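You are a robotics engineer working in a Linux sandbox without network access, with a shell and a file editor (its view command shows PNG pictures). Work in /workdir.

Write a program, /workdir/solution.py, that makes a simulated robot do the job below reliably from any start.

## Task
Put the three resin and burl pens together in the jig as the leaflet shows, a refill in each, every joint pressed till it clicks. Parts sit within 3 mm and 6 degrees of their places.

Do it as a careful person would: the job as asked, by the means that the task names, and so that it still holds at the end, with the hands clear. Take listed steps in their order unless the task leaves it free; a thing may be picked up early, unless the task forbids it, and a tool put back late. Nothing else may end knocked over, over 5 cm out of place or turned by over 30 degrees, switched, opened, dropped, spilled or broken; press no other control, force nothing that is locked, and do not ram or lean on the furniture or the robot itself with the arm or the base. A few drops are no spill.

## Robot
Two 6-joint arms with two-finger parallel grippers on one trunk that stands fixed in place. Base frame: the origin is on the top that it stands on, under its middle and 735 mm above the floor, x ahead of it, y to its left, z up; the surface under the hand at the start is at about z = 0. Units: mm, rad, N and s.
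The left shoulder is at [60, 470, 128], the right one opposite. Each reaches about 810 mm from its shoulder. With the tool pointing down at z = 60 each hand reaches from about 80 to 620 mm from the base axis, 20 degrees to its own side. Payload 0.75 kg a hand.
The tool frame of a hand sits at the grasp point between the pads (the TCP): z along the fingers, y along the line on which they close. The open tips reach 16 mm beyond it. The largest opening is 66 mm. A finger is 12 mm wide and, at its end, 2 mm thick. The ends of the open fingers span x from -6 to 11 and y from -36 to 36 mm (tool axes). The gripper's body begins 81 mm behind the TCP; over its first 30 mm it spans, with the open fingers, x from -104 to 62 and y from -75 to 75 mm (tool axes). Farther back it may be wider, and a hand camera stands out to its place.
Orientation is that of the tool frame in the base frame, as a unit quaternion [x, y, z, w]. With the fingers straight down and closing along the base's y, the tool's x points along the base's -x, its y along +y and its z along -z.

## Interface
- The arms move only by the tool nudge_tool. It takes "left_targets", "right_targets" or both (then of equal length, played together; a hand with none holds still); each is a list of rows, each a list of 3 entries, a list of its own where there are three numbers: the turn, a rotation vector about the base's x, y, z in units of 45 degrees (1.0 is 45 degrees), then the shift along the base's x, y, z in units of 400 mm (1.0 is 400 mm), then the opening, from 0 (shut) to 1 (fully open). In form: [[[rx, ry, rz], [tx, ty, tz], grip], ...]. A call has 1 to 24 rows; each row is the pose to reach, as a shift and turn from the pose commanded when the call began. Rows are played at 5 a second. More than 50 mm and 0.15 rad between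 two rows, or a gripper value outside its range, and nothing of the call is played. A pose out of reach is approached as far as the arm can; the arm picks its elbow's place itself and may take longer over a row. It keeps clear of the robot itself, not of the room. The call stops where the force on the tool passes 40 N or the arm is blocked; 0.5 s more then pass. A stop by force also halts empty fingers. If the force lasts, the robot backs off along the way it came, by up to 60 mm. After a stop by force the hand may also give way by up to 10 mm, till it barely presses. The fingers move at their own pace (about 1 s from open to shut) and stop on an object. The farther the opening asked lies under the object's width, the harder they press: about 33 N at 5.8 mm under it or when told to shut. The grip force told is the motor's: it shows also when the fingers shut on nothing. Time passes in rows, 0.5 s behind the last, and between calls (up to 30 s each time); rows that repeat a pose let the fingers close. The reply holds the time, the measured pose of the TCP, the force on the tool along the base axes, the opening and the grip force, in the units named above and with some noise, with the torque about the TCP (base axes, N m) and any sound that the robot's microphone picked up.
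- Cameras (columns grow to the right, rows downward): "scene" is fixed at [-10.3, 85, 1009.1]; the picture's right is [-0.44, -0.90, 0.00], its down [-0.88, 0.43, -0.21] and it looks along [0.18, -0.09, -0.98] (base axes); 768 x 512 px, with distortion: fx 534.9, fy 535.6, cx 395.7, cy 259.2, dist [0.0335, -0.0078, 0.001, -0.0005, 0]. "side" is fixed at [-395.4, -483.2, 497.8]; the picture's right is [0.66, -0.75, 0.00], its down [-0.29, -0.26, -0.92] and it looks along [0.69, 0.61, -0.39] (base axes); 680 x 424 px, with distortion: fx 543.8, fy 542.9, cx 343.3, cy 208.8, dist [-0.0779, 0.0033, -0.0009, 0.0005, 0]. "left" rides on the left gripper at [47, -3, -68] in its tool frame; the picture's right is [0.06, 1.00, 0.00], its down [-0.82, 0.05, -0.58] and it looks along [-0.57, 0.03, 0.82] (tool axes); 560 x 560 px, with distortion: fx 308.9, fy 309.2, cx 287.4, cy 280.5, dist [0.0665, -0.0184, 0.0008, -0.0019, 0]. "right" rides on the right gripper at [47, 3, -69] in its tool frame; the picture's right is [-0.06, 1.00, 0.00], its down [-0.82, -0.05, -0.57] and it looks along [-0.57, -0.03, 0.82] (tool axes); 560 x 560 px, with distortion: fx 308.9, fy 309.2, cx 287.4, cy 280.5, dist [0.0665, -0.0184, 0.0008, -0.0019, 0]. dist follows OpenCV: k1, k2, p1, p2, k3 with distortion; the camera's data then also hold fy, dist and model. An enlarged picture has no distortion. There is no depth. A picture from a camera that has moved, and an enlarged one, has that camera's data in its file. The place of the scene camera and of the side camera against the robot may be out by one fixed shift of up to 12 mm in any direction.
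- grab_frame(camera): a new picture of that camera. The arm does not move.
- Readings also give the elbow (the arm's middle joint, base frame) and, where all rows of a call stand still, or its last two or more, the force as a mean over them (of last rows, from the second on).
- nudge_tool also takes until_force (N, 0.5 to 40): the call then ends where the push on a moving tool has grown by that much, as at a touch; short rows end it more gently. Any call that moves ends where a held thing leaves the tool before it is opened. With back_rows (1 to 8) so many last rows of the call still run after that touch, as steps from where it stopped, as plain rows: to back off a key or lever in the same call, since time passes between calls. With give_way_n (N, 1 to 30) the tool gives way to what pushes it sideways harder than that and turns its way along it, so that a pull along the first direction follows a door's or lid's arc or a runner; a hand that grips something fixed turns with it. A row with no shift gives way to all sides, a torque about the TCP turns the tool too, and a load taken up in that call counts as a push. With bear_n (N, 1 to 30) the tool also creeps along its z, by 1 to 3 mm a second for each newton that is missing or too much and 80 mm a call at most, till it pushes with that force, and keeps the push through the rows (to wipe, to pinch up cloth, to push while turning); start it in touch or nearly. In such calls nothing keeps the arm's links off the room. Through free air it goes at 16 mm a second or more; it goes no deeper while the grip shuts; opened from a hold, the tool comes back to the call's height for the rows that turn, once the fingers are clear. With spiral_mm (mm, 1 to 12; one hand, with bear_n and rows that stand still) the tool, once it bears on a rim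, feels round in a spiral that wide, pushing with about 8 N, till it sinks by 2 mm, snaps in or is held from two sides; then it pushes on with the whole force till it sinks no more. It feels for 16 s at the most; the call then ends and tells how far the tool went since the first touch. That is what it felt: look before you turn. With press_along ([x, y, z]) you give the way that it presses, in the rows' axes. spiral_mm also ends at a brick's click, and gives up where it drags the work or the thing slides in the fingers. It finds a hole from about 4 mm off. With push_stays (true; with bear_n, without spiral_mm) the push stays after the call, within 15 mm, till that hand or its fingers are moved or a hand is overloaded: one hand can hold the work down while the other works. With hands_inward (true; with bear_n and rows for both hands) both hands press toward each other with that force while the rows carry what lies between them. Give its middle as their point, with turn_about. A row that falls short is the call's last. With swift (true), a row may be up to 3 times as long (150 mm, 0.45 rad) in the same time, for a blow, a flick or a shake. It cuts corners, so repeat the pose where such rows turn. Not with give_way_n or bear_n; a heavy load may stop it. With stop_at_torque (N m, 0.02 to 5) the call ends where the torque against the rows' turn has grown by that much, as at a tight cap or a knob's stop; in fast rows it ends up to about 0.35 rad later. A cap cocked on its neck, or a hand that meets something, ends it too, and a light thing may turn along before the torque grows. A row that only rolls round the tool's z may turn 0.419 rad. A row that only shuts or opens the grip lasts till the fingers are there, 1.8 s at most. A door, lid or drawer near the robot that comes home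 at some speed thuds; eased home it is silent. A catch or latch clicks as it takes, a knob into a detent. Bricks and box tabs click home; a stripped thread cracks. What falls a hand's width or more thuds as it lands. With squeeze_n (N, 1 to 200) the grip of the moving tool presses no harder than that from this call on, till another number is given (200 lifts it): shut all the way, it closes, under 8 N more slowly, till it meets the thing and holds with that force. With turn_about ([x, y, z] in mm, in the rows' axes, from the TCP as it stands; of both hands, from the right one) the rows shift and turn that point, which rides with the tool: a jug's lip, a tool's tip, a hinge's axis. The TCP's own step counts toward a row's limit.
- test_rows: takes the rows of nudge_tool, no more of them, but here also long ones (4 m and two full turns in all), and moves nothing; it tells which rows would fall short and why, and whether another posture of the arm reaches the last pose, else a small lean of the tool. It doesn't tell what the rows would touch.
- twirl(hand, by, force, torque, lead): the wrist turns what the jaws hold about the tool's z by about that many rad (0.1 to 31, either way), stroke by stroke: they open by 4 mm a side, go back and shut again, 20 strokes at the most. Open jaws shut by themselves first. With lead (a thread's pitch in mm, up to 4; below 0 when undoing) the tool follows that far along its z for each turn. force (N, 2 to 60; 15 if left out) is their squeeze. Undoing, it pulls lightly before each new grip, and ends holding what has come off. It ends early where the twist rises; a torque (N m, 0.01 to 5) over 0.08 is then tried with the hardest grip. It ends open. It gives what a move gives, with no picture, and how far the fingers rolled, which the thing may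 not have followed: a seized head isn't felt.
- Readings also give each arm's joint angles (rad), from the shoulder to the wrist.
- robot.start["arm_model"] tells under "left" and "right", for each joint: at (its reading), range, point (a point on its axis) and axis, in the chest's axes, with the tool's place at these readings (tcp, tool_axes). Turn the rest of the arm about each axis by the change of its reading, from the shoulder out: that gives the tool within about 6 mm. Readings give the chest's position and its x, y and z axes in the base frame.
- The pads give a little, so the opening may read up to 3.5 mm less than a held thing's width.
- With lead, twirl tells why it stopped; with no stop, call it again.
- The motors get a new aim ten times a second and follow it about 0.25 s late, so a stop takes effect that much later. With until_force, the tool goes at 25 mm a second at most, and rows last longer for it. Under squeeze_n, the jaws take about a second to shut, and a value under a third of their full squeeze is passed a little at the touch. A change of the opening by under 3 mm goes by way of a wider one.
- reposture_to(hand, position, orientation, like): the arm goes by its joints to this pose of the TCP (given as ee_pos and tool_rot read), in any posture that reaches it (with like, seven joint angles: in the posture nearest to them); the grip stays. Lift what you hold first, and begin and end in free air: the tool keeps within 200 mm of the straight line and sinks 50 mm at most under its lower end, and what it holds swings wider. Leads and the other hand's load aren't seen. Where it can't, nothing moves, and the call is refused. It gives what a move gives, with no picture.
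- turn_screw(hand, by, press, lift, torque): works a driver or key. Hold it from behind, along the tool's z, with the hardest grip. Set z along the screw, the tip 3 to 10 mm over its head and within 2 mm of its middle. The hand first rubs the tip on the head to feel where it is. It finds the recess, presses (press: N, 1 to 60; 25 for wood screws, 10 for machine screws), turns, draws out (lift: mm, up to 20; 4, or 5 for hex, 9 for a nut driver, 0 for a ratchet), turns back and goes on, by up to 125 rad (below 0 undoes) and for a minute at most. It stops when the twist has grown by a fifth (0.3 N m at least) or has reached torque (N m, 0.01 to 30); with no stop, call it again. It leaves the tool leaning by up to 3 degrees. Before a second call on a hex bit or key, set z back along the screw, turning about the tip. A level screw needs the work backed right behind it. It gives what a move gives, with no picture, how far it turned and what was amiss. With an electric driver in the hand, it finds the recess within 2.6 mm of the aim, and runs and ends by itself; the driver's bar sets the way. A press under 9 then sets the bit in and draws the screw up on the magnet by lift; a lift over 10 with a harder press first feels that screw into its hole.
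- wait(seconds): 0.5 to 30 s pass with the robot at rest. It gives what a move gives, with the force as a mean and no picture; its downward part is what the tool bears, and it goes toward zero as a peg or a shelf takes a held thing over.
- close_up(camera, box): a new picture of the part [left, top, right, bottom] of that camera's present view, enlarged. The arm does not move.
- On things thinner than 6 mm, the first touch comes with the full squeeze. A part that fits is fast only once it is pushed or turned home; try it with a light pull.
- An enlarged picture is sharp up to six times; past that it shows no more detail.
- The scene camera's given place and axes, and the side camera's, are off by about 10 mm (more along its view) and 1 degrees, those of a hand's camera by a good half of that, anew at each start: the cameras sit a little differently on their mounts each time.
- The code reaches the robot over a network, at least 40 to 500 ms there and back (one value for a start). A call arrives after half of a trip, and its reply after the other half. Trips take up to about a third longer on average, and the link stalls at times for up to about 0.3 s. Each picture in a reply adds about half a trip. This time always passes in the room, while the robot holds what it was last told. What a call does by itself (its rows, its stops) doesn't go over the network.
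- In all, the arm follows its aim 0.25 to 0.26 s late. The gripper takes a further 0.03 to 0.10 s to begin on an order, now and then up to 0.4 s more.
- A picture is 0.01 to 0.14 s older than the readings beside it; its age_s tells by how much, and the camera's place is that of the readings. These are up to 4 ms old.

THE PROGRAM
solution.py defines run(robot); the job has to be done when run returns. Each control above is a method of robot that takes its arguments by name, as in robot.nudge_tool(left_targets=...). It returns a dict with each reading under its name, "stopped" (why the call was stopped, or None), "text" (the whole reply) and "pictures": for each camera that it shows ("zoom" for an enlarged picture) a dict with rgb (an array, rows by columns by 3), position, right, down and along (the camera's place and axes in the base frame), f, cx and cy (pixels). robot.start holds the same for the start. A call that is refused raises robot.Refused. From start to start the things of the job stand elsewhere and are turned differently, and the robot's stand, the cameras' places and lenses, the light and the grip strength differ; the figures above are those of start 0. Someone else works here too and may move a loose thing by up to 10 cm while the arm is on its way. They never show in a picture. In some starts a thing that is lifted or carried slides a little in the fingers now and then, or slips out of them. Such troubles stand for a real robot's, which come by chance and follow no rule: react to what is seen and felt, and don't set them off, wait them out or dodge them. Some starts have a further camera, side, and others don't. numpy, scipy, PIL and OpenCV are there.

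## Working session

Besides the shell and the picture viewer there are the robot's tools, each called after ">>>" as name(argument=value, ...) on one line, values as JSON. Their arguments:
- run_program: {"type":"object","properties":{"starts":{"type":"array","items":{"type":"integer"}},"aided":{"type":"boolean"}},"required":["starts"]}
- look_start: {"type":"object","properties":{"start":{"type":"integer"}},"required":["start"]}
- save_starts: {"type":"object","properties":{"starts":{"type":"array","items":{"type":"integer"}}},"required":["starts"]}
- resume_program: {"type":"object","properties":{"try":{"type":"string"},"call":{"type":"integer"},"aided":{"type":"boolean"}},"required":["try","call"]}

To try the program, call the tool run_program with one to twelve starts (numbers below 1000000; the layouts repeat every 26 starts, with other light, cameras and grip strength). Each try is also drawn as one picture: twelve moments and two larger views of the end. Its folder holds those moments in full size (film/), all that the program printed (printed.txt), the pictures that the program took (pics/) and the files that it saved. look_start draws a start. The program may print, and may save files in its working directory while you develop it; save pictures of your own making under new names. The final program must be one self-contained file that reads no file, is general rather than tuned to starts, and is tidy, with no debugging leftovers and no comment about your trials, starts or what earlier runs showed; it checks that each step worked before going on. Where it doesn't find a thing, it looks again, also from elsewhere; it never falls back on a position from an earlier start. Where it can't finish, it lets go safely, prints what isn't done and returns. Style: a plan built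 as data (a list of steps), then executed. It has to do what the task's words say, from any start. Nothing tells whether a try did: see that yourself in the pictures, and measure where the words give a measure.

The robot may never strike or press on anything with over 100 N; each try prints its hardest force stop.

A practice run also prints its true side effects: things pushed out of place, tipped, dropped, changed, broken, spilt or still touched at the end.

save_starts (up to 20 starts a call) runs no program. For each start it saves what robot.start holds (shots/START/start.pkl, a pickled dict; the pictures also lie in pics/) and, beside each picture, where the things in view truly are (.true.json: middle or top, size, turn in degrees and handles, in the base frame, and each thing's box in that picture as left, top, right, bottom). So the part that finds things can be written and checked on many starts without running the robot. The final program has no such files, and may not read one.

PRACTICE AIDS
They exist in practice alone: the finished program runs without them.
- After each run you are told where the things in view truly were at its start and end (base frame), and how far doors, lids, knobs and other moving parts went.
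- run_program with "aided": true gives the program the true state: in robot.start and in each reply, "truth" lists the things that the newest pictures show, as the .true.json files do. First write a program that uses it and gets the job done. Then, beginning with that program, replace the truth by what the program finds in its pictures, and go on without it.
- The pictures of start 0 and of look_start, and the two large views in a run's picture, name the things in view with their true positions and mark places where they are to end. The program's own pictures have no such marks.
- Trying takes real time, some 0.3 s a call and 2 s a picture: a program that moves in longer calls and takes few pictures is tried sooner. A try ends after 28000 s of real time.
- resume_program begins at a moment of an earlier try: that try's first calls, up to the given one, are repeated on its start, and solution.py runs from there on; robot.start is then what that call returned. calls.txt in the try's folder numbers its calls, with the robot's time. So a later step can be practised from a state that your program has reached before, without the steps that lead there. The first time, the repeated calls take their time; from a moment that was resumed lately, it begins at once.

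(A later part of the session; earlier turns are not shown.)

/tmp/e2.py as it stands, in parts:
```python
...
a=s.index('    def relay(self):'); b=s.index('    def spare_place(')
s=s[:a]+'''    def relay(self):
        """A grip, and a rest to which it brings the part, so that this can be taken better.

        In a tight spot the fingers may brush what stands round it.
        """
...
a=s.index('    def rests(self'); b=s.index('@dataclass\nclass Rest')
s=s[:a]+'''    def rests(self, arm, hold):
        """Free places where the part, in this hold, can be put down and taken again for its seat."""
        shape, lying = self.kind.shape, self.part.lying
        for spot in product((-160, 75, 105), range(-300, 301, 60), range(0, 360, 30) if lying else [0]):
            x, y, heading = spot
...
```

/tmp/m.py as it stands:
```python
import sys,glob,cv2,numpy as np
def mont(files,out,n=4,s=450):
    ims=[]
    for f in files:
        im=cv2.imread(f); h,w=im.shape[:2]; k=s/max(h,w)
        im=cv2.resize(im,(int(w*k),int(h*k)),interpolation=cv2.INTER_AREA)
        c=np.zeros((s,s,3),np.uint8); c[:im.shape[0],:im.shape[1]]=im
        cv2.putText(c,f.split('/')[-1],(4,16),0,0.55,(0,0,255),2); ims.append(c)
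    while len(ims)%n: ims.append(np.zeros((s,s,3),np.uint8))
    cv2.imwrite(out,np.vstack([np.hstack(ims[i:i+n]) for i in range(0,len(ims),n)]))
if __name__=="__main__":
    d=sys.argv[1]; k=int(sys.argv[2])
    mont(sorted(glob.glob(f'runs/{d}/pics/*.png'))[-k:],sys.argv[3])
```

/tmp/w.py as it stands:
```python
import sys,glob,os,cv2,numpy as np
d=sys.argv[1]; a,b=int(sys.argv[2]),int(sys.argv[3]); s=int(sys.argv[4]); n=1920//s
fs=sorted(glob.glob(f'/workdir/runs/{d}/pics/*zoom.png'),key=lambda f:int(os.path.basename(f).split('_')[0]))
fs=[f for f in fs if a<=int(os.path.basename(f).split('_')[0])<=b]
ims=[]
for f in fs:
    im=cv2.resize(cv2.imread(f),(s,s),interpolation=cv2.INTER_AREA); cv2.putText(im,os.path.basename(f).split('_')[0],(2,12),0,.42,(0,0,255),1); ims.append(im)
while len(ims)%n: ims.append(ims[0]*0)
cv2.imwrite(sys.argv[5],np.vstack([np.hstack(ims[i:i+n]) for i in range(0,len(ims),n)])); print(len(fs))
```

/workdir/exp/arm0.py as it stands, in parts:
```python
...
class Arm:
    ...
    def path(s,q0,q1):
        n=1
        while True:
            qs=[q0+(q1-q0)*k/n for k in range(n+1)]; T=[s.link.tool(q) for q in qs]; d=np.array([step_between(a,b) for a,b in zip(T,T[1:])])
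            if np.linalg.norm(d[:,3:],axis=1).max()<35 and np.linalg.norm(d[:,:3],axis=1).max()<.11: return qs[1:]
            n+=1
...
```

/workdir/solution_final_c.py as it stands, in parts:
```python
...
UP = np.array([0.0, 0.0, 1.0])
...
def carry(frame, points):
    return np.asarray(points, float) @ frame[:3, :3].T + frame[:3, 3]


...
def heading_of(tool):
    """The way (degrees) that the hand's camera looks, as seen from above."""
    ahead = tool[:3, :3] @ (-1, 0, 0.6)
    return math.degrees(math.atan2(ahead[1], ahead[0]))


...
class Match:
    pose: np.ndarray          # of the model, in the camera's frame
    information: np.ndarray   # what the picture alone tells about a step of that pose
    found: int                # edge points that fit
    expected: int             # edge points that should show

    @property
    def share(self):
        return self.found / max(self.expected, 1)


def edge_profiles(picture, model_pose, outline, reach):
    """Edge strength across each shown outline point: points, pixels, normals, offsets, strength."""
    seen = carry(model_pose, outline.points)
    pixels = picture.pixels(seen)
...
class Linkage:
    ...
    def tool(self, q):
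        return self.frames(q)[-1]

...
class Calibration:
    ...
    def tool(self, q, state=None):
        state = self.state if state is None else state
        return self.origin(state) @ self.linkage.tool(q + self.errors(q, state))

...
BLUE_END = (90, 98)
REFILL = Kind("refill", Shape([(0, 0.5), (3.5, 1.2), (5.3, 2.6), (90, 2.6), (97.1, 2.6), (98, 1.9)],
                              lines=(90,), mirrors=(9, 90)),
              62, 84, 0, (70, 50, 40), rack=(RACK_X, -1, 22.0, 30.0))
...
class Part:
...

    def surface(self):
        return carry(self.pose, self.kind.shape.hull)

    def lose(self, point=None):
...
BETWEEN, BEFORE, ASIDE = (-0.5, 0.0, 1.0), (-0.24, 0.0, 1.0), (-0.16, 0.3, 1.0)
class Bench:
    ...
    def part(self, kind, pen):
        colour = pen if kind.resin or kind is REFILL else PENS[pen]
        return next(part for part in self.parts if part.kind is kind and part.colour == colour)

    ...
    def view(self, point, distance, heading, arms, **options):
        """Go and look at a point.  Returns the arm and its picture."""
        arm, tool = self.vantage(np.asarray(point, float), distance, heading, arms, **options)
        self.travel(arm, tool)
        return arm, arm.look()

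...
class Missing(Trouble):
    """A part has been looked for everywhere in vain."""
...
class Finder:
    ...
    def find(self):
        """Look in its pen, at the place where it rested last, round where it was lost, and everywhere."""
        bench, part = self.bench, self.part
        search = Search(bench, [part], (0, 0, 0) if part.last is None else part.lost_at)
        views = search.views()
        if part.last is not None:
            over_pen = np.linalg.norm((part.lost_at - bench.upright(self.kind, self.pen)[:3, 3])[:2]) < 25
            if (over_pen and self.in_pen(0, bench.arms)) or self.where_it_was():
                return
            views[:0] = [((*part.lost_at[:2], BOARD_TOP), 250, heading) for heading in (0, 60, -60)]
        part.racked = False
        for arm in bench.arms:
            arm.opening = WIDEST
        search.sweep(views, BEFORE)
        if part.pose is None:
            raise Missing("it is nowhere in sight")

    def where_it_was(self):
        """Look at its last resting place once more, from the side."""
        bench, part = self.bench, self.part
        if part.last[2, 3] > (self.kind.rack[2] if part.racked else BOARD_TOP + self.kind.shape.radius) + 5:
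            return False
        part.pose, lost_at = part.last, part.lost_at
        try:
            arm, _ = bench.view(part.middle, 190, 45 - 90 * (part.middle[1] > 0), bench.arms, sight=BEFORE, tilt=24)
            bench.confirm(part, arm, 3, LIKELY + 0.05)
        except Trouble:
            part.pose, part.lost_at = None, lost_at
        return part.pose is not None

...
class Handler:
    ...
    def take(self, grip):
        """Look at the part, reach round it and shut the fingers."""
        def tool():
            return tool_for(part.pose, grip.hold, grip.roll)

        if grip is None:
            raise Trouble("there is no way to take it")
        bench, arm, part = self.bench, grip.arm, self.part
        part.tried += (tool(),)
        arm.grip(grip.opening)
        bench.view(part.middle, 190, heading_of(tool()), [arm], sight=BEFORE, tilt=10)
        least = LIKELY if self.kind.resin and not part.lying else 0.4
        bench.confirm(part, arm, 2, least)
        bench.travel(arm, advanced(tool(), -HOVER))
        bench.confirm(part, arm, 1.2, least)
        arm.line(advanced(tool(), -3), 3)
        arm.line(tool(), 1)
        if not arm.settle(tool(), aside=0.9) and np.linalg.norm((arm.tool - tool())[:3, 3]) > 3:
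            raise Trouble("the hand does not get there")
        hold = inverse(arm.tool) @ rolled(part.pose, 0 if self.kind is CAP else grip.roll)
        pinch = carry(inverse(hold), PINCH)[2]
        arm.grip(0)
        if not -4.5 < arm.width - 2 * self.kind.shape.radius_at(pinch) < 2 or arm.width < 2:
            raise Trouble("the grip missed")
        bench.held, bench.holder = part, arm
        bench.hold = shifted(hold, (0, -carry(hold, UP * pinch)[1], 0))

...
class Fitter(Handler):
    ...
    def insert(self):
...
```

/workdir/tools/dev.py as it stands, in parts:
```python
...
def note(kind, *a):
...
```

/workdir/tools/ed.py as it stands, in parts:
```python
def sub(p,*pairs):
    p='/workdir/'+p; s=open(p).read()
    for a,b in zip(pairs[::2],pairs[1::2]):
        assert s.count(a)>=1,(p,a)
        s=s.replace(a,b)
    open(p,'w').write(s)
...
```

```bash
cd /workdir; python3 /tmp/w.py 061_start105 0 9999 120 view/a.png; grep -v "nudge_tool" runs/061_start105/calls.txt | awk '$1>500 && $1<760' | tr '\n' ';' | cut -c1-3500; cat src/k_plan.py
```

```text
186
501 934.8 s grab_frame;502 935.3 s close_up;503 936.2 s close_up;505 940.1 s grab_frame;508 947.2 s grab_frame;510 950.9 s grab_frame;514 963.4 s grab_frame;516 966.7 s grab_frame;518 970.9 s grab_frame;520 974.6 s grab_frame;523 981.0 s reposture_to;526 990.0 s grab_frame;527 990.4 s close_up;529 994.7 s grab_frame;530 995.2 s close_up;531 996.1 s close_up;533 1001.3 s grab_frame;534 1001.8 s close_up;535 1002.8 s close_up;538 1011.8 s grab_frame;539 1012.2 s close_up;540 1013.3 s close_up;542 1018.8 s grab_frame;543 1019.2 s close_up;544 1020.1 s close_up;546 1024.7 s grab_frame;548 1028.5 s grab_frame;552 1040.7 s grab_frame;555 1051.7 s grab_frame;556 1052.1 s close_up;557 1053.0 s close_up;559 1057.2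 s grab_frame;561 1062.1 s grab_frame;563 1066.1 s grab_frame;566 1075.3 s grab_frame;567 1075.8 s close_up;569 1080.3 s grab_frame;573 1093.5 s grab_frame;575 1097.3 s grab_frame;578 1106.4 s grab_frame;579 1107.0 s close_up;580 1107.9 s close_up;582 1112.2 s grab_frame;583 1112.7 s close_up;584 1113.8 s close_up;586 1119.3 s grab_frame;587 1119.7 s close_up;588 1120.7 s close_up;590 1124.7 s grab_frame;593 1132.0 s grab_frame;595 1135.6 s grab_frame;599 1148.2 s grab_frame;601 1151.3 s grab_frame;603 1155.5 s grab_frame;605 1159.2 s grab_frame;608 1184.9 s reposture_to;611 1200.4 s reposture_to;614 1215.9 s reposture_to;617 1220.9 s test_rows;618 1221.6 s test_rows;619 1221.8 s test_rows;620 1222.1 s test_rows;621 1222.4 s test_rows;623 1225.2 s reposture_to;627 1240.7 s grab_frame;628 1241.1 s close_up;630 1243.9 s close_up;632 1247.5 s reposture_to;634 1249.6 s reposture_to;636 1253.0 s reposture_to;638 1255.7 s reposture_to;640 1259.2 s reposture_to;642 1262.1 s reposture_to;644 1264.5 s reposture_to;647 1270.2 s reposture_to;649 1272.8 s reposture_to;651 1275.3 s reposture_to;653 1277.7 s reposture_to;655 1280.0 s reposture_to;657 1282.3 s reposture_to;659 1284.7 s reposture_to;661 1286.8 s reposture_to;663 1288.9 s reposture_to;666 1294.1 s test_rows;667 1295.6 s reposture_to;672 1309.3 s grab_frame;673 1309.8 s close_up;675 1312.4 s close_up;677 1314.7 s reposture_to;679 1316.7 s reposture_to;681 1318.6 s reposture_to;685 1324.9 s reposture_to;687 1326.8 s reposture_to;689 1329.8 s reposture_to;691 1331.7 s reposture_to;693 1334.5 s reposture_to;695 1336.9 s reposture_to;697 1339.3 s reposture_to;699 1341.6 s reposture_to;701 1344.1 s reposture_to;703 1346.2 s reposture_to;705 1348.7 s reposture_to;707 1350.8 s reposture_to;709 1353.0 s reposture_to;711 1355.2 s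 reposture_to;713 1357.0 s reposture_to;715 1359.2 s reposture_to;718 1364.3 s test_rows;719 1364.7 s test_rows;720 1365.0 s test_rows;721 1365.2 s test_rows;722 1365.8 s test_rows;723 1366.1 s test_rows;724 1366.4 s test_rows;725 1367.2 s test_rows;726 1367.5 s test_rows;727 1367.7 s test_rows;728 1368.0 s test_rows;729 1369.5 s reposture_to;732 1374.5 s grab_frame;733 1375.0 s close_up;735 1377.6 s close_up;741 1392.9 s grab_frame;742 1393.3 s close_up;743 1393.8 s close_up;745 1396.6 s close_up;747 1400.5 s close_up;749 1405.4 s close_up;753 1412.8 s close_up;
# ------------------------------------------------------------------------------------ choosing grips

HOVER = 28.0     # how far the tool stands back for its last look at a part
RELEASE = 12.0   # how much wider than a part the fingers open to let it go
SPARE_PLACES = [(x, y) for x in (65, 100) for y in (-80, 0, 80)] + [(x, y) for x in (-35, 35) for y in (-150, 150)]


@dataclass
class Grip:
    cost: float
    arm: Arm
    hold: np.ndarray   # the part's pose in the tool's frame
    roll: float        # about the part's axis, as it rests
    opening: float


def hold_at(pinch, tilt):
    """A part held at a height, the tool tilted against its axis with the camera toward its lower end."""
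    return pose(PINCH) @ inverse(hand_pose(UP * pinch, 0, tilt))


def finger_reach(hold):
    """The lowest height of a held part to which the fingertips reach."""
    return carry(inverse(hold), [(x, 0, TIP_Z) for x in TIP_X])[:, 2].min()


def tool_for(frame, hold, roll):
    return rolled(frame, roll) @ inverse(hold)


def rise(part):
    """How far a part is lifted straight up before it travels."""
    return 14 + (0 if not part.racked else 26 if part.kind is CAP else part.kind.rack[3])


def strain(arm, tools, opening, obstacles):
    """How awkward these poses are for an arm; infinite where it can't take them or would touch."""
    costs = []
    for tool in tools:
        q = arm.angles(tool)
        if q is None or arm.linkage.slack(q) < 0.04:
            return math.inf
        gaps = obstacles.gaps(arm, q, opening)
        if gaps.min() < 0.3:
            return math.inf
        costs.append(5 * max(0, 0.3 - arm.linkage.slack(q)) + 4 * max(0, 0.85 - q[2])
                     + (np.maximum(1 - gaps / 9, 0) ** 2 + 2 * np.maximum(1 - gaps / 3, 0) ** 2).sum())
    return max(costs)


def blindness(arm, tool, point, obstacles):
    """How much is in the way between the hand's camera and a point."""
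    eye = carry(tool, arm.calibration.mount()[:3, 3])
    sight = np.linspace(eye, point + 25 * unit(eye - point), 12)
    return 2.5 * max(0, 1 - obstacles.distances(sight).min() / 10)


def sees_below(arm, hold):
    """Whether the hand's camera sees the mouth under a part in this hold."""
    return arm.lens.shows(arm.lens.pixels(carry(inverse(arm.calibration.mount()) @ hold, -22 * UP)), 12)


def best_grip(arm, part, hold, obstacles, limit=math.inf):
    """The easiest way to take a resting part in a given hold, if there is one below a limit of cost."""
    if part.lying:
        across = carry(inverse(part.pose), part.pose[:3, 3] + UP * (-1 if hold[2, 0] > 0 else 1))
        rolls = [math.degrees(math.atan2(across[1], across[0]))]
    else:
        rolls = [0] if part.kind is CAP else range(-180, 180, 15)
    grips = []
    for roll in rolls:
        tool = tool_for(part.pose, hold, roll)
        tools = [tool, advanced(tool, -HOVER), shifted(tool, UP * rise(part))]
        for room, cost in ((13, 0), (7, 0.8)):
            opening = 2 * part.kind.shape.radius + room
            cost += max(strain(arm, tools, opening, obstacles), strain(arm, tools[:1], opening - room, obstacles))
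            if cost < limit:
                cost += (0.15 * abs(arm.angles(tool)[5]) + part.staleness(tool)
                         + blindness(arm, tools[1], carry(tool, PINCH), obstacles))
                grips.append(Grip(cost, arm, hold, roll, opening))
    return next((grip for grip in sorted(grips, key=lambda grip: grip.cost)
                 if grip.cost < limit and not arm.fouls(tool_for(part.pose, hold, grip.roll))),
                Grip(math.inf, arm, hold, 0, 0))


def best_roll(arm, part, seat, hold, obstacles):
    """(cost, roll) of the easiest way to put a held part into its seat."""
    kind, options = part.kind, []
    mouth = carry(seat, UP * kind.entry)
    for roll in sorted(range(-180, 180, 10), key=abs):
        if kind is CAP and options and min(options)[0] < math.inf:
            break   # a cap that goes in askew has to be turned afterwards
        tool = tool_for(seat, hold, roll)
        tools = [shifted(tool, UP * (kind.entry + 12)), tool, advanced(tool, -HOVER)]
        if kind is REFILL:
            tools[1:] = [shifted(tool, UP * (kind.entry - 24))]
        cost = strain(arm, tools, 2 * kind.shape.radius + RELEASE, obstacles)
        if cost < math.inf:
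            outward = unit((tool[:3, 3] - carry(arm.calibration.origin(), arm.linkage.shoulder)) * (1, 1, 0))
            cost += (0.8 * (tool[:3, 1] @ outward) ** 2 + 0.3 * max(0, tool[:3, 0] @ outward)
                     + blindness(arm, shifted(tools[0], -8 * UP), mouth, obstacles) + part.staleness(tool)
                     + (3 + abs(roll) / 30 if kind is CAP and roll else 0))
        options.append((cost, roll))
    return min(options)


class Planner:
    """Chooses the arm and the hold by which a part gets into its pen."""

    def __init__(self, bench, part, pen):
        self.bench, self.part, self.kind = bench, part, part.kind
        self.seat = bench.upright(part.kind, pen)
        self.round_seat = bench.obstacles(but=[part, *bench.pen(pen)])
        self.round_part = self.round_seat if part.fitted else bench.obstacles(but=[part])
        self.seat_costs, self.retakes = {}, {}

    def direct(self, part):
        """The best grip by which the part, resting so, can go straight into its seat, or None."""
        best = Grip(math.inf, None, None, 0, 0)
        for (rank, pinch), tilt, twist, arm in product(
                enumerate(self.kind.pinches), (52, 60, 68, 75) if part.lying else (0, 12, 24, 36, 48, 60),
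                (0, -13, 13, -26, 26) if self.kind is CAP else (0,), self.bench.arms):
            cost = 0.4 * rank + tilt / 25 + abs(twist) / 60 + 0.1 * (arm in self.bench.parked)
            pinch += max(0, self.kind.shoulder + 2.7 - finger_reach(hold_at(pinch, tilt)))
            hold, key = rolled(hold_at(pinch, tilt), -twist), (pinch, tilt, twist, arm.side)
            if cost >= best.cost or not sees_below(arm, hold):
                continue
            if key not in self.seat_costs:
                self.seat_costs[key] = best_roll(arm, self.part, self.seat, hold, self.round_seat)[0]
            cost += 0 if part.fitted and self.kind is not CAP else self.seat_costs[key]
            if cost < best.cost:
                grip = best_grip(arm, part, hold, self.round_part, best.cost - cost)
                grip.cost += cost
                grip.what = (pinch, tilt, twist)  # DEV
                best = min(best, grip, key=lambda option: option.cost)
        return best if best.cost < math.inf else None

    def relay(self):
        """A grip, and a rest to which it brings the part, so that this can be taken better.

        In a tight spot the fingers may brush what stands round it.
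        """
        part, pinches = self.part, self.kind.pinches
        tilts = np.outer((1, -1), np.arange(60, 121, 7.5)).ravel() if part.lying else (0, 24, 48)
        holds = [hold_at(pinch, tilt) for tilt in tilts
                 for pinch in np.linspace(min(pinches), max(pinches), 2 * len(pinches) - 1)]
        for obstacles in (self.round_part, self.bench.obstacles(but=[part], give=2.0)):
            grips = [best_grip(arm, part, hold, obstacles) for hold in holds for arm in self.bench.arms]
            for grip in sorted(grips, key=lambda grip: grip.cost):
                rests = list(self.rests(grip.arm, grip.hold)) if grip.cost < math.inf else []
                if rests:
                    return grip, min(rests, key=lambda rest: rest.cost)
        return None, None

    def spare_place(self, arm, hold):
        """The tool's pose that brings a part in this hold down on a free spot of the board."""
        options, surface = [], self.kind.shape.surface()
        for (x, y), heading, tilt in product(SPARE_PLACES, range(-90, 91, 30), (-30, -15, 0, 15, 30, 45)):
            tool = hand_pose((0, 0, 0), heading, tilt)
            points = carry(tool @ hold, surface)
            shift = (x, y, BOARD_TOP + 2) - np.r_[points.mean(0)[:2], points[:, 2].min()]
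            room = np.sort(self.round_part.distances(points + shift).min(1))[1]
            if room > 3:
                cost = strain(arm, [shifted(tool, shift)], 2 * self.kind.shape.radius + RELEASE, self.round_part)
                options.append((cost + 3 * abs((tool @ hold)[2, 2]) + max(0, 15 - room), shifted(tool, shift)))
        cost, tool = min(options, key=lambda option: option[0], default=(math.inf, None))
        if cost == math.inf:
            raise Trouble("there is no place to put it down")
        return tool

    def rests(self, arm, hold):
        """Free places where the part, in this hold, can be put down and taken again for its seat."""
        shape, lying = self.kind.shape, self.part.lying
        for spot in product((-160, 75, 105), range(-300, 301, 60), range(0, 360, 30) if lying else [0]):
            x, y, heading = spot
            ground = grounds((x, y, 0))[0]
            frame = lying_pose(shape, (x, y, ground + shape.radius), heading) if lying else pose((x, y, ground))
            resting = Part(self.kind, self.part.colour, frame)
            if np.sort(self.round_part.distances(resting.surface()).min(1))[2] < 22:
                continue
            put = best_grip(arm, resting, hold, self.round_part)
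            if put.cost < 3:
                if spot not in self.retakes:
                    self.retakes[spot] = self.direct(resting)
                if self.retakes[spot]:
                    yield Rest(put.cost + self.retakes[spot].cost, frame, put.roll)


@dataclass
class Rest:
    cost: float
    frame: np.ndarray
    roll: float
```

View /workdir/view/a.png

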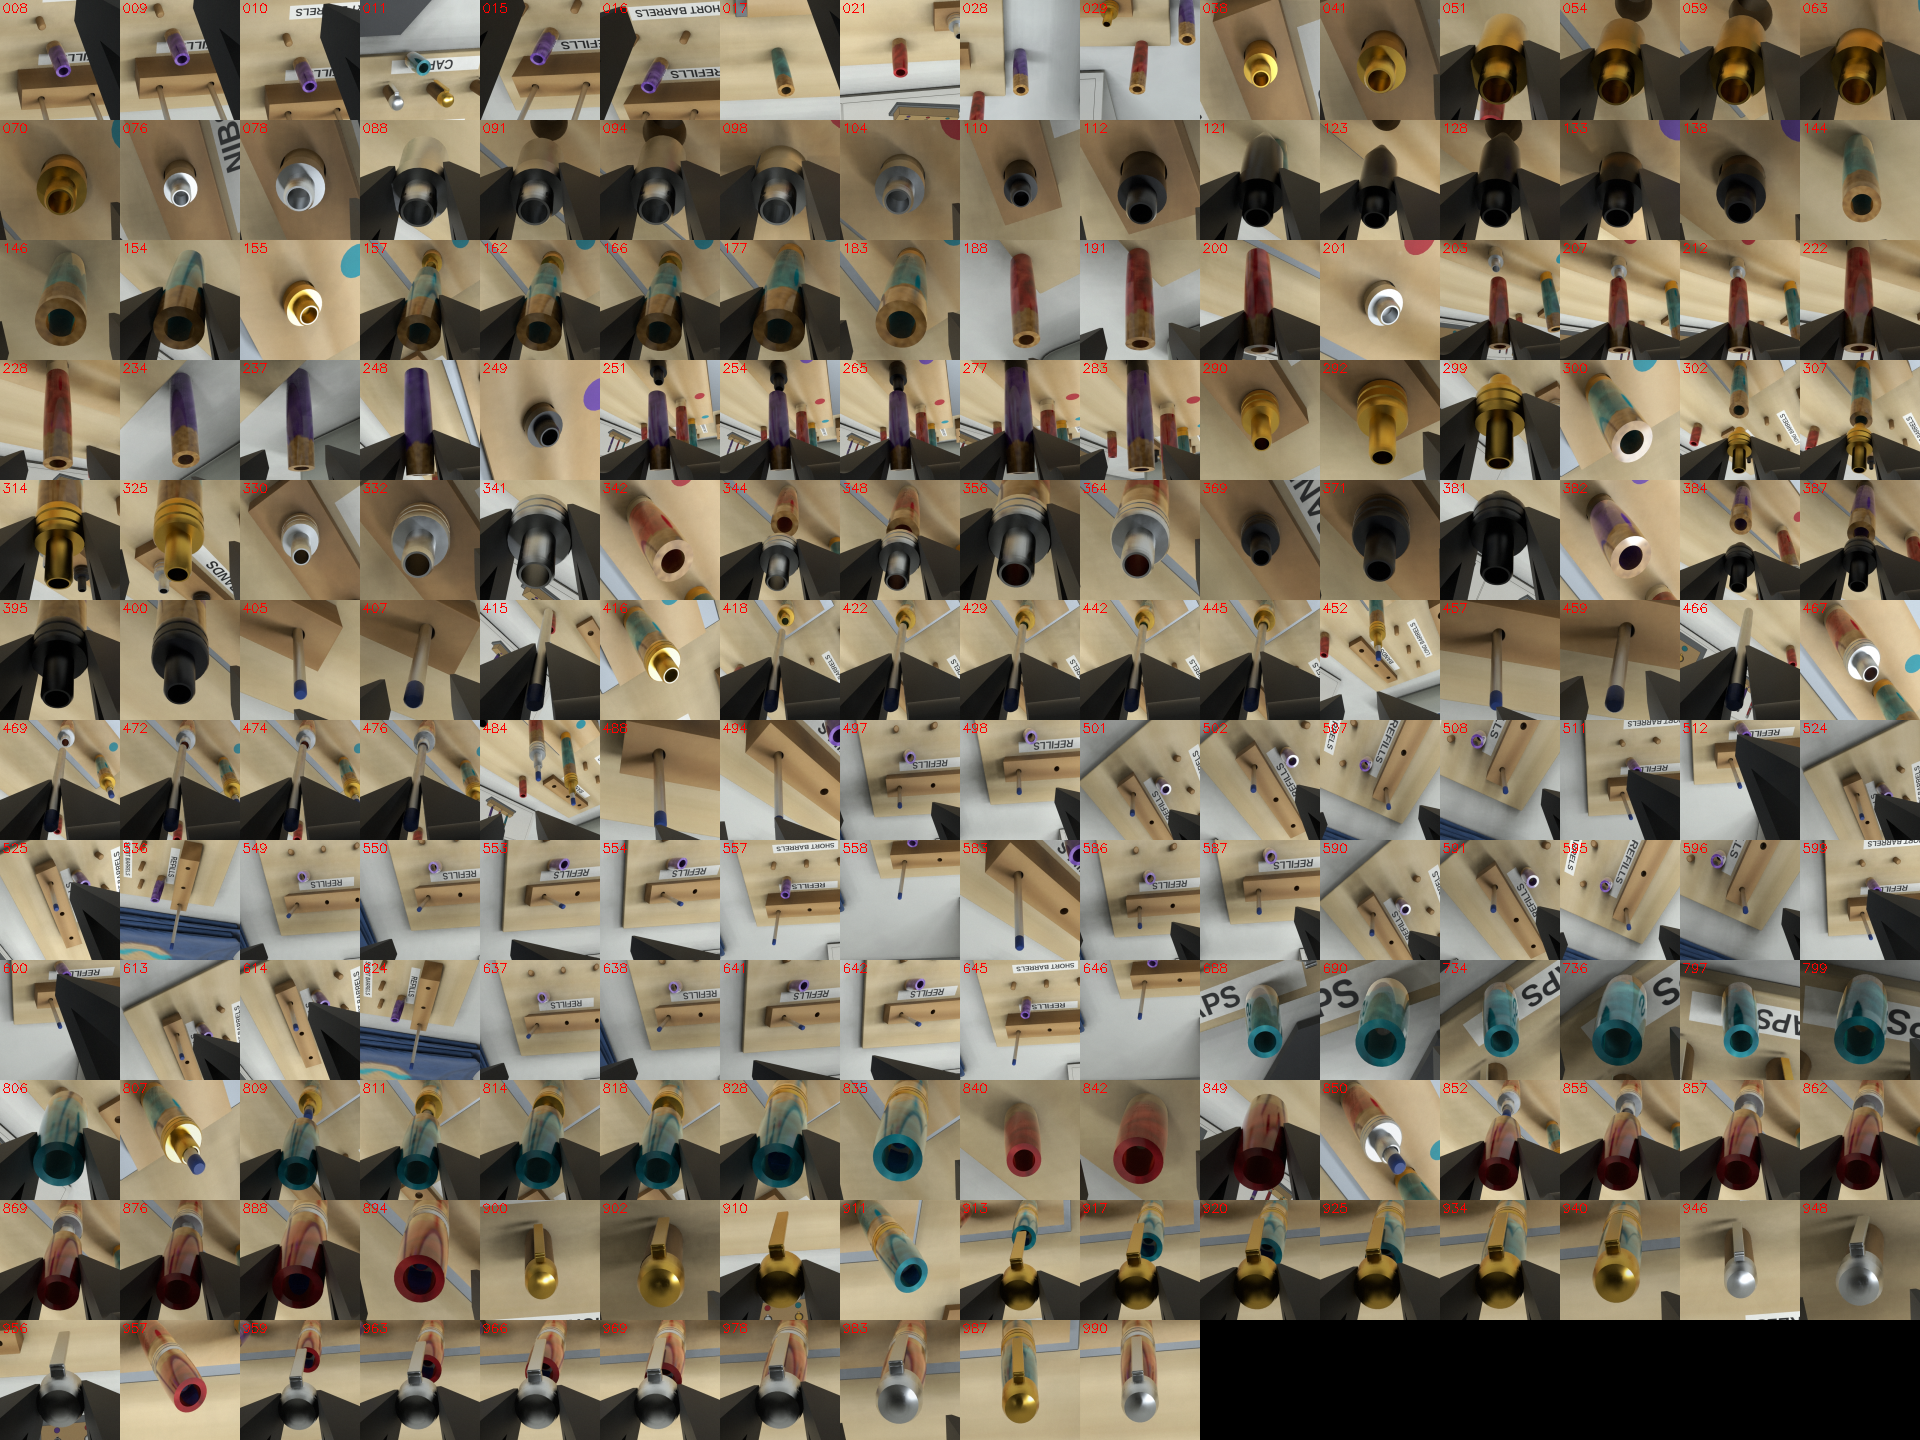

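```bash
cd /workdir && python3 - <<'E'
import sys; sys.path.insert(0,'/tmp')
from m import mont
d='runs/061_start105/pics/'
import glob,os
fs=sorted(glob.glob(d+'*.png'),key=lambda f:int(os.path.basename(f).split('_')[0]))
mont([f for f in fs if int(os.path.basename(f).split('_')[0]) in (456,457,487,488,493,494,582,583)],'view/a.png',4,480)
E
sed -n 95,222p src/g_arm.py; sed -n 127,200p src/h_sight.py
```

```text
                self.read(self.robot.reposture_to(
                    hand=self.side, position=tool[:3, 3].tolist(), like=self.joints,
                    orientation=Rotation.from_matrix(tool[:3, :3]).as_quat().tolist()))
            except self.robot.Refused:
                note("anchor refused")  # DEV
                self.guessed = True

    def rows(self, tools):
        """The argument that asks the robot for these poses, which are in its own frame."""
        start = self.linkage.tool(self.q + self.lead(self.q) if self.command is None else self.command)
        return {f"{self.side}_targets": [[(turn_vector(tool[:3, :3] @ start[:3, :3].T) / (math.pi / 4)).tolist(),
                                          ((tool - start)[:3, 3] / 400).tolist(), self.opening / WIDEST]
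                                         for tool in tools]}

    def fouls(self, tool):
        """Whether the robot finds a pose too near the foot of this arm."""
        q = self.angles(tool)
        goal = self.linkage.tool(q + self.lead(q))
        outward = (goal[:3, 3] - self.linkage.shoulder) * (1, 1, 0)
        if np.linalg.norm(outward) > 230 or goal[2, 3] > 150:
            return False
        tools = [shifted(goal, share * (unit(outward) + UP)) for share in (90, -7)]
        return "robot's body" in self.robot.test_rows(**self.rows(tools))["text"]

    def play(self, commands):
        for first in range(0, len(commands), 24):
            self.anchor()
            batch, before = commands[first:first + 24], self.q
            reply = self.robot.nudge_tool(**self.rows(map(self.linkage.tool, batch)))
            self.read(reply)
            note("play", self, reply, batch)  # DEV
            self.calibration.travelled(self.q - before)
            changed = any(words in reply["text"] for words in ("now the measured", "out of reach"))
            self.command = None if changed or self.guessed or reply["stopped"] else batch[-1]
            if reply["stopped"]:
                raise Trouble(f"the {self.side} arm was stopped ({reply['stopped']})")

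    def follow(self, path, free=True):
        """Go along joint angles, leading each joint by what gravity and friction take from it."""
        points, commands = [self.q, *path], []
        for k, q in enumerate(path):
            ahead = points[min(k + 4, len(path))] - points[max(0, min(k, len(path) - 8))]
            direction = np.clip(ahead / 0.002, -1, 1)
            commands.append(q + self.lead(q, direction))
        self.play(commands + commands[-1:] * 2 + [path[-1] + self.lead(path[-1])])
        if free:
            moved = (np.abs(direction) == 1) & ((self.q - points[0]) * direction > 0.004)
            note("learn", self, direction, commands[-1] - self.q, moved, self.lead(self.q, direction), points[0])  # DEV
            self.servo.learn(self.linkage.leverage(self.q), direction, commands[-1] - self.q,
                             np.flatnonzero(moved))

    def between(self, start, end, eased=False):
        """Joint angles from start to end, close enough together to be played as rows."""
        count = 4 if eased else 1
        while True:
            shares = np.linspace(0, 1, count + 1)
            path = start + np.outer((1 - np.cos(math.pi * shares)) / 2 if eased else shares, end - start)
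            tools = [self.linkage.tool(q) for q in path]
            steps = np.array([step_between(a, b) for a, b in zip(tools, tools[1:])])
            excess = max(np.linalg.norm(steps[:, 3:], axis=1).max() / 38,
                         np.linalg.norm(steps[:, :3], axis=1).max() / 0.12)
            if excess <= 1:
                return list(path[1:])
            count = math.ceil(count * excess)

    def line(self, goal, pace=3.0, free=True):
        """Move the tool straight to a pose, by `pace` mm a row."""
        start = self.tool
        step = step_between(start, goal)
        count = math.ceil(max(np.linalg.norm(step[3:]), 200 * np.linalg.norm(step[:3]), 3 * pace) / pace)
        path = [self.calibration.angles(blend(start, goal, k / count)) for k in range(1, count + 1)]
        if any(q is None for q in path) or np.abs(np.diff([self.q, *path], axis=0)).max() > 0.3:
            raise Trouble(f"the {self.side} arm can't go straight there")
        self.follow(path, free)

    def slopes(self, q, point):
        return self.calibration.origin()[:3, :3] @ self.linkage.slopes(q, point)

    def inch(self, step, eagerness=1.0):
        """Turn some joints by a small step, while the others stand still."""
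        self.anchor()
        direction = np.sign(step) * (np.abs(step) > 0.0005)
        rest = np.where(direction != 0, self.q + self.lead(self.q), self.command)
        friction = (self.lead(self.q, direction) - self.lead(self.q)) * eagerness
        step = step * np.abs(direction)
        shares = np.linspace(0, 1, 3 + int(np.abs(step).max() / 0.003))
        self.play([rest + 0.6 * friction] + [rest + friction + share * step for share in (*shares[1:], 1, 1)]
                  + [rest + step])

    def lift_step(self, height):
        """The step of the shoulder alone that lifts the tool so far."""
        return np.eye(6)[1] * height / self.slopes(self.q, PINCH)[2, 1]

    def settle(self, goal, point=PINCH, aside=0.7, upward=1.3):
        """Bring a point of the tool to where the goal has it.  Tells whether it got near enough."""
        eagerness, weights = np.ones(6), np.array([1, 1, 0.3])
        for tries in range(15):
            miss, before = carry(goal, point) - carry(self.tool, point), self.q
            note("settle", miss)  # DEV
            easing = 1 + max(0, tries - 8) / 10
            near = np.linalg.norm(miss[:2]) < aside * easing
            if near and abs(miss[2]) < upward * easing:
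                return True
            if np.linalg.norm(miss[:2]) > 5:
                self.line(shifted(goal, UP * max(0, -miss[2])), 1.0)
                continue
            if near or abs(miss[2]) > upward + 1:
                step = self.lift_step(0.8 * miss[2])
            else:
                slopes = weights[:, None] * self.slopes(self.q, point) * NIMBLE
                step = NIMBLE * (slopes.T @ np.linalg.solve(slopes @ slopes.T + 0.04 * np.eye(3), miss * weights))
            self.inch(step, eagerness)
            done, asked = (self.q - before) * np.sign(step), np.abs(step)
            eagerness += (asked > 0.0005) * (0.2 * (done < 0.3 * asked) - 0.2 * (done > asked + 0.002))
        return False

    def bear(self, goal, point, force, extra=0.0):
        """Push with a force (N, a vector) at a point of the tool, which is to stay at the goal.

        Returns by how much the joints miss the goal; `extra` is added to their commands.
        """
        q = self.calibration.angles(goal)
        if q is None:
            raise Trouble(f"the {self.side} arm can't press there")
        twist = force @ self.slopes(q, point) / 1000 / STIFFNESS
        command = q + self.lead(q, np.clip(twist / 0.004, -1, 1) * (0, 1, 0.7, 0, 0, 0)) + twist + extra
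        self.anchor()
        halfway = (self.command + command) / 2


def lying_pose(shape, middle, heading):
    """A part on its side, its x pointing up."""
    axis = turn(UP * math.radians(heading))[:, 0]
    return advanced(frame_along(middle, axis, UP), -shape.length / 2)


def rest_trust(kind, frame, wander):
    """How well a resting part's pose is known, if it may have wandered so many millimetres."""
    if lean(frame) < 45:
        return spread((0.4, 0.4, 0.1), (wander, wander, 0.7))
    return spread((4 * wander, 2, 10 if kind is CAP else 0.1), (0.7, wander, wander), UP * kind.shape.length / 2,
                  frame_along((0, 0, 0), UP, frame[2, :3])[:3, :3])


def resin_overlap(picture, mask, kind, frame):
    """Share of the resin in the picture and of the resin of a barrel at this pose that coincide."""
    shape = kind.shape
    expected = picture.patch(picture.project(carry(frame, shape.surface(*kind.resin))))
    burl = (kind.resin[1], shape.length) if kind.resin[0] == 0 else (0, kind.resin[0])
    toward = carry(inverse(frame), picture.pose[:3, 3])[2] - np.mean(kind.resin)
    if toward * (np.mean(burl) - np.mean(kind.resin)) > 0:
        expected &= 1 - picture.patch(picture.project(carry(frame, shape.surface(*burl))))
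    expected = (expected > 0) & (picture.hidden == 0)
    _, labels = cv2.connectedComponents(mask)
    seen = np.isin(labels, labels[expected]) & (mask > 0)
    return (seen & expected).sum() / max((seen | expected).sum(), 1)


def recognise(picture, pixel, kind, colour):
    """How well (0 to 1) a part of this kind explains what shows round a pixel, and its pose."""
    shape, guesses = Shape(kind.shape.profile, kind.shape.bores, kind.shape.lines, kind.shape.clip), []
    marked = np.mean(kind.resin or (BLUE_END if kind is REFILL else (0, shape.length)))
    for ground in [0.0] + [high[2] for _, high, _ in (BOARD, *RACKS, *JIG)]:
        upright, flat = (picture.on_level(pixel, ground + height)[0] for height in (marked, shape.radius))
        if kind not in (CAP, REFILL) and ground in grounds(upright, 12):
            guesses.append(pose((*upright[:2], ground)))
        if ground in grounds(flat, 12):
            guesses += [rolled(advanced(lying_pose(shape, flat, heading), shape.length / 2 - marked), roll)
                        for heading in range(0, 360, 5 if kind is REFILL else 10)
                        for roll in ((-60, 60, 180) if kind is CAP else (0,))]
    mask = resin_mask(picture, colour) if kind.resin else None

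    def overlap(frame):
        if kind is REFILL:
            return float(is_blue(picture, frame))
        return resin_overlap(picture, mask, kind, frame) if kind.resin else 1.0

    slid = []
    for guess in guesses:
        trust = rest_trust(kind, guess, 4) + spread(0.1, 1e3)
        score, start = slide(picture, shape.outline, inverse(picture.pose) @ guess, trust)[0]
        slid.append((score + 0.2 * (lean(guess) < 45), picture.pose @ start))
    slid.sort(key=lambda scored: -scored[0])
    best = (0.0, None)
    for _, start in sorted(slid[:8], key=lambda scored: -scored[0] * overlap(scored[1]))[:3]:
        match = locate(picture, shape.outline, start, rest_trust(kind, start, 1.5), tries=1)
        if match.expected > 30 and min(abs(match.pose[2, 3] - ground - shape.radius * (lean(start) > 45))
                                       for ground in grounds(Part(kind, colour, match.pose).middle)) < 5:
            best = max(best, (match.share * min(1, overlap(match.pose) / 0.8), match.pose),
                       key=lambda scored: scored[0])
    return best


def leaflet_pose(x, y, yaw):
    return pose((x, y, 0), turn(UP * math.radians(yaw)) @ turn([0, -math.radians(LEAFLET_SLOPE), 0]))


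def find_leaflet(picture):
    """The best match of the leaflet, found by the wooden patch in its plan of the jig."""
    usual, patch = leaflet_pose(190, 0, 0), np.mean(LEAFLET_PLAN[:2], axis=0)
    up, across = np.meshgrid(np.arange(-60.0, 180, 3), np.arange(-480.0, 480, 3), indexing="ij")
    pixels = picture.project(carry(usual, np.stack([up, across, 0 * up], -1)))
```

View /workdir/view/a.png

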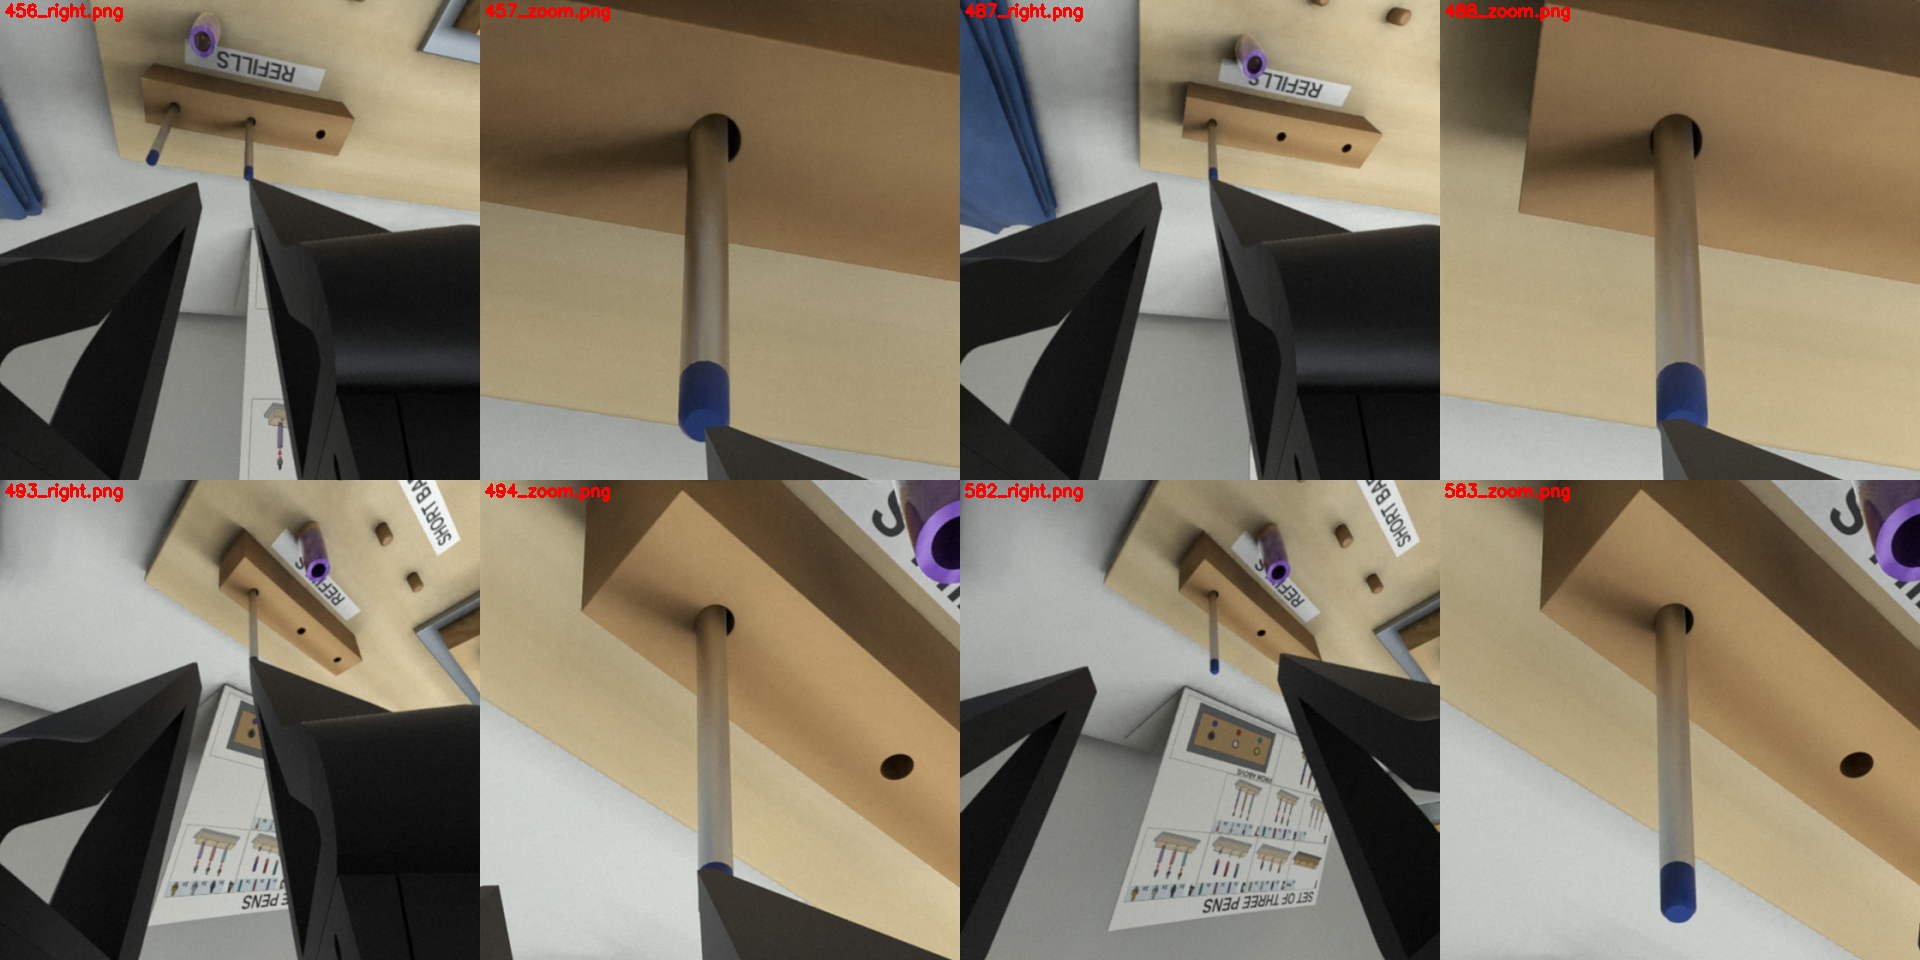

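```bash
cd /workdir && python3 tools/ends.py 061 && cp view/m.png view/b.png && cp -r src src_061 && python3 - <<'E'
import sys; sys.path.insert(0,'tools')
from ed import *
sub('src/f_shapes.py','''    def surface(self):
        return carry(self.pose, self.kind.shape.hull)
''','''    @property
    def focus(self):
        """Where to look at it: near a refill's blue end, which the fingertips would hide otherwise."""
        return carry(self.pose, UP * (BLUE_END[0] - 8)) if self.kind is REFILL else self.middle

    def surface(self):
        return carry(self.pose, self.kind.shape.hull)
''')
sub('src/l_work.py','''bench.view(part.middle, 190, heading_of(tool()), [arm], sight=BEFORE, tilt=10)''','''bench.view(part.focus, 190, heading_of(tool()), [arm], sight=BEFORE, tilt=10)''')
sub('src/k_seek.py','''bench.view(part.middle, 190, 45 - 90''','''bench.view(part.focus, 190, 45 - 90''',
'''        part.racked = False
        for arm in bench.arms:
''','''        for arm in bench.arms:
''','''            raise Missing("it is nowhere in sight")
''','''            raise Missing("it is nowhere in sight")
        part.racked = False
''')
E
python3 tools/mk.py --final && python3 -c "import solution" && grep -c "note(\|DEV" solution.py; awk 'length>120' solution.py | wc -l; diff solution_final_c.py solution.py; cp solution.py solution_final_d.py; grep -n "racked" solution.py | cut -c1-150
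```

```text
0
0
797a798,802
>     @property
>     def focus(self):
>         """Where to look at it: near a refill's blue end, which the fingertips would hide otherwise."""
>         return carry(self.pose, UP * (BLUE_END[0] - 8)) if self.kind is REFILL else self.middle
> 
1997d2001
<         part.racked = False
2002a2007
>         part.racked = False
2011c2016
<             arm, _ = bench.view(part.middle, 190, 45 - 90 * (part.middle[1] > 0), bench.arms, sight=BEFORE, tilt=24)
---
>             arm, _ = bench.view(part.focus, 190, 45 - 90 * (part.middle[1] > 0), bench.arms, sight=BEFORE, tilt=24)
2083c2088
<         bench.view(part.middle, 190, heading_of(tool()), [arm], sight=BEFORE, tilt=10)
---
>         bench.view(part.focus, 190, heading_of(tool()), [arm], sight=BEFORE, tilt=10)
782:    racked: bool = False
1596:            if part.racked and kind is REFILL:
1598:            if part.racked:
1606:        floor = kind.sunk if part.fitted else kind.rack[3] if part.racked else -99.0
1678:    return 14 + (0 if not part.racked else 26 if part.kind is CAP else part.kind.rack[3])
1941:        self.racked = {(kind, y): Part(kind, "", pose((kind.rack[0], kind.rack[1] * y, kind.rack[2])), racked=True)
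1943:        self.colours = {key: [] for key in (*self.racked, *STATION_Y)}
1949:        bench.parts += self.racked.values()
1963:                              * (0.6, 0.6, 1)) for key, part in self.racked.items()}
1974:        """Give each pen the hole by its dot, and each racked part its metal."""
1981:                self.racked[kind, y].colour = metal
1983:            self.racked[REFILL, y].colour = resin
2007:        part.racked = False
2012:        if part.last[2, 3] > (self.kind.rack[2] if part.racked else BOARD_TOP + self.kind.shape.radius) + 5:
2026:        part.pose, part.fitted, part.racked = bench.upright(kind, self.pen), True, False
2106:        part, way = self.part, self.part.pose[:3, 2] if self.part.racked else UP
2113:            self.part.pose, self.part.racked = arm.tool @ bench.hold, False
```

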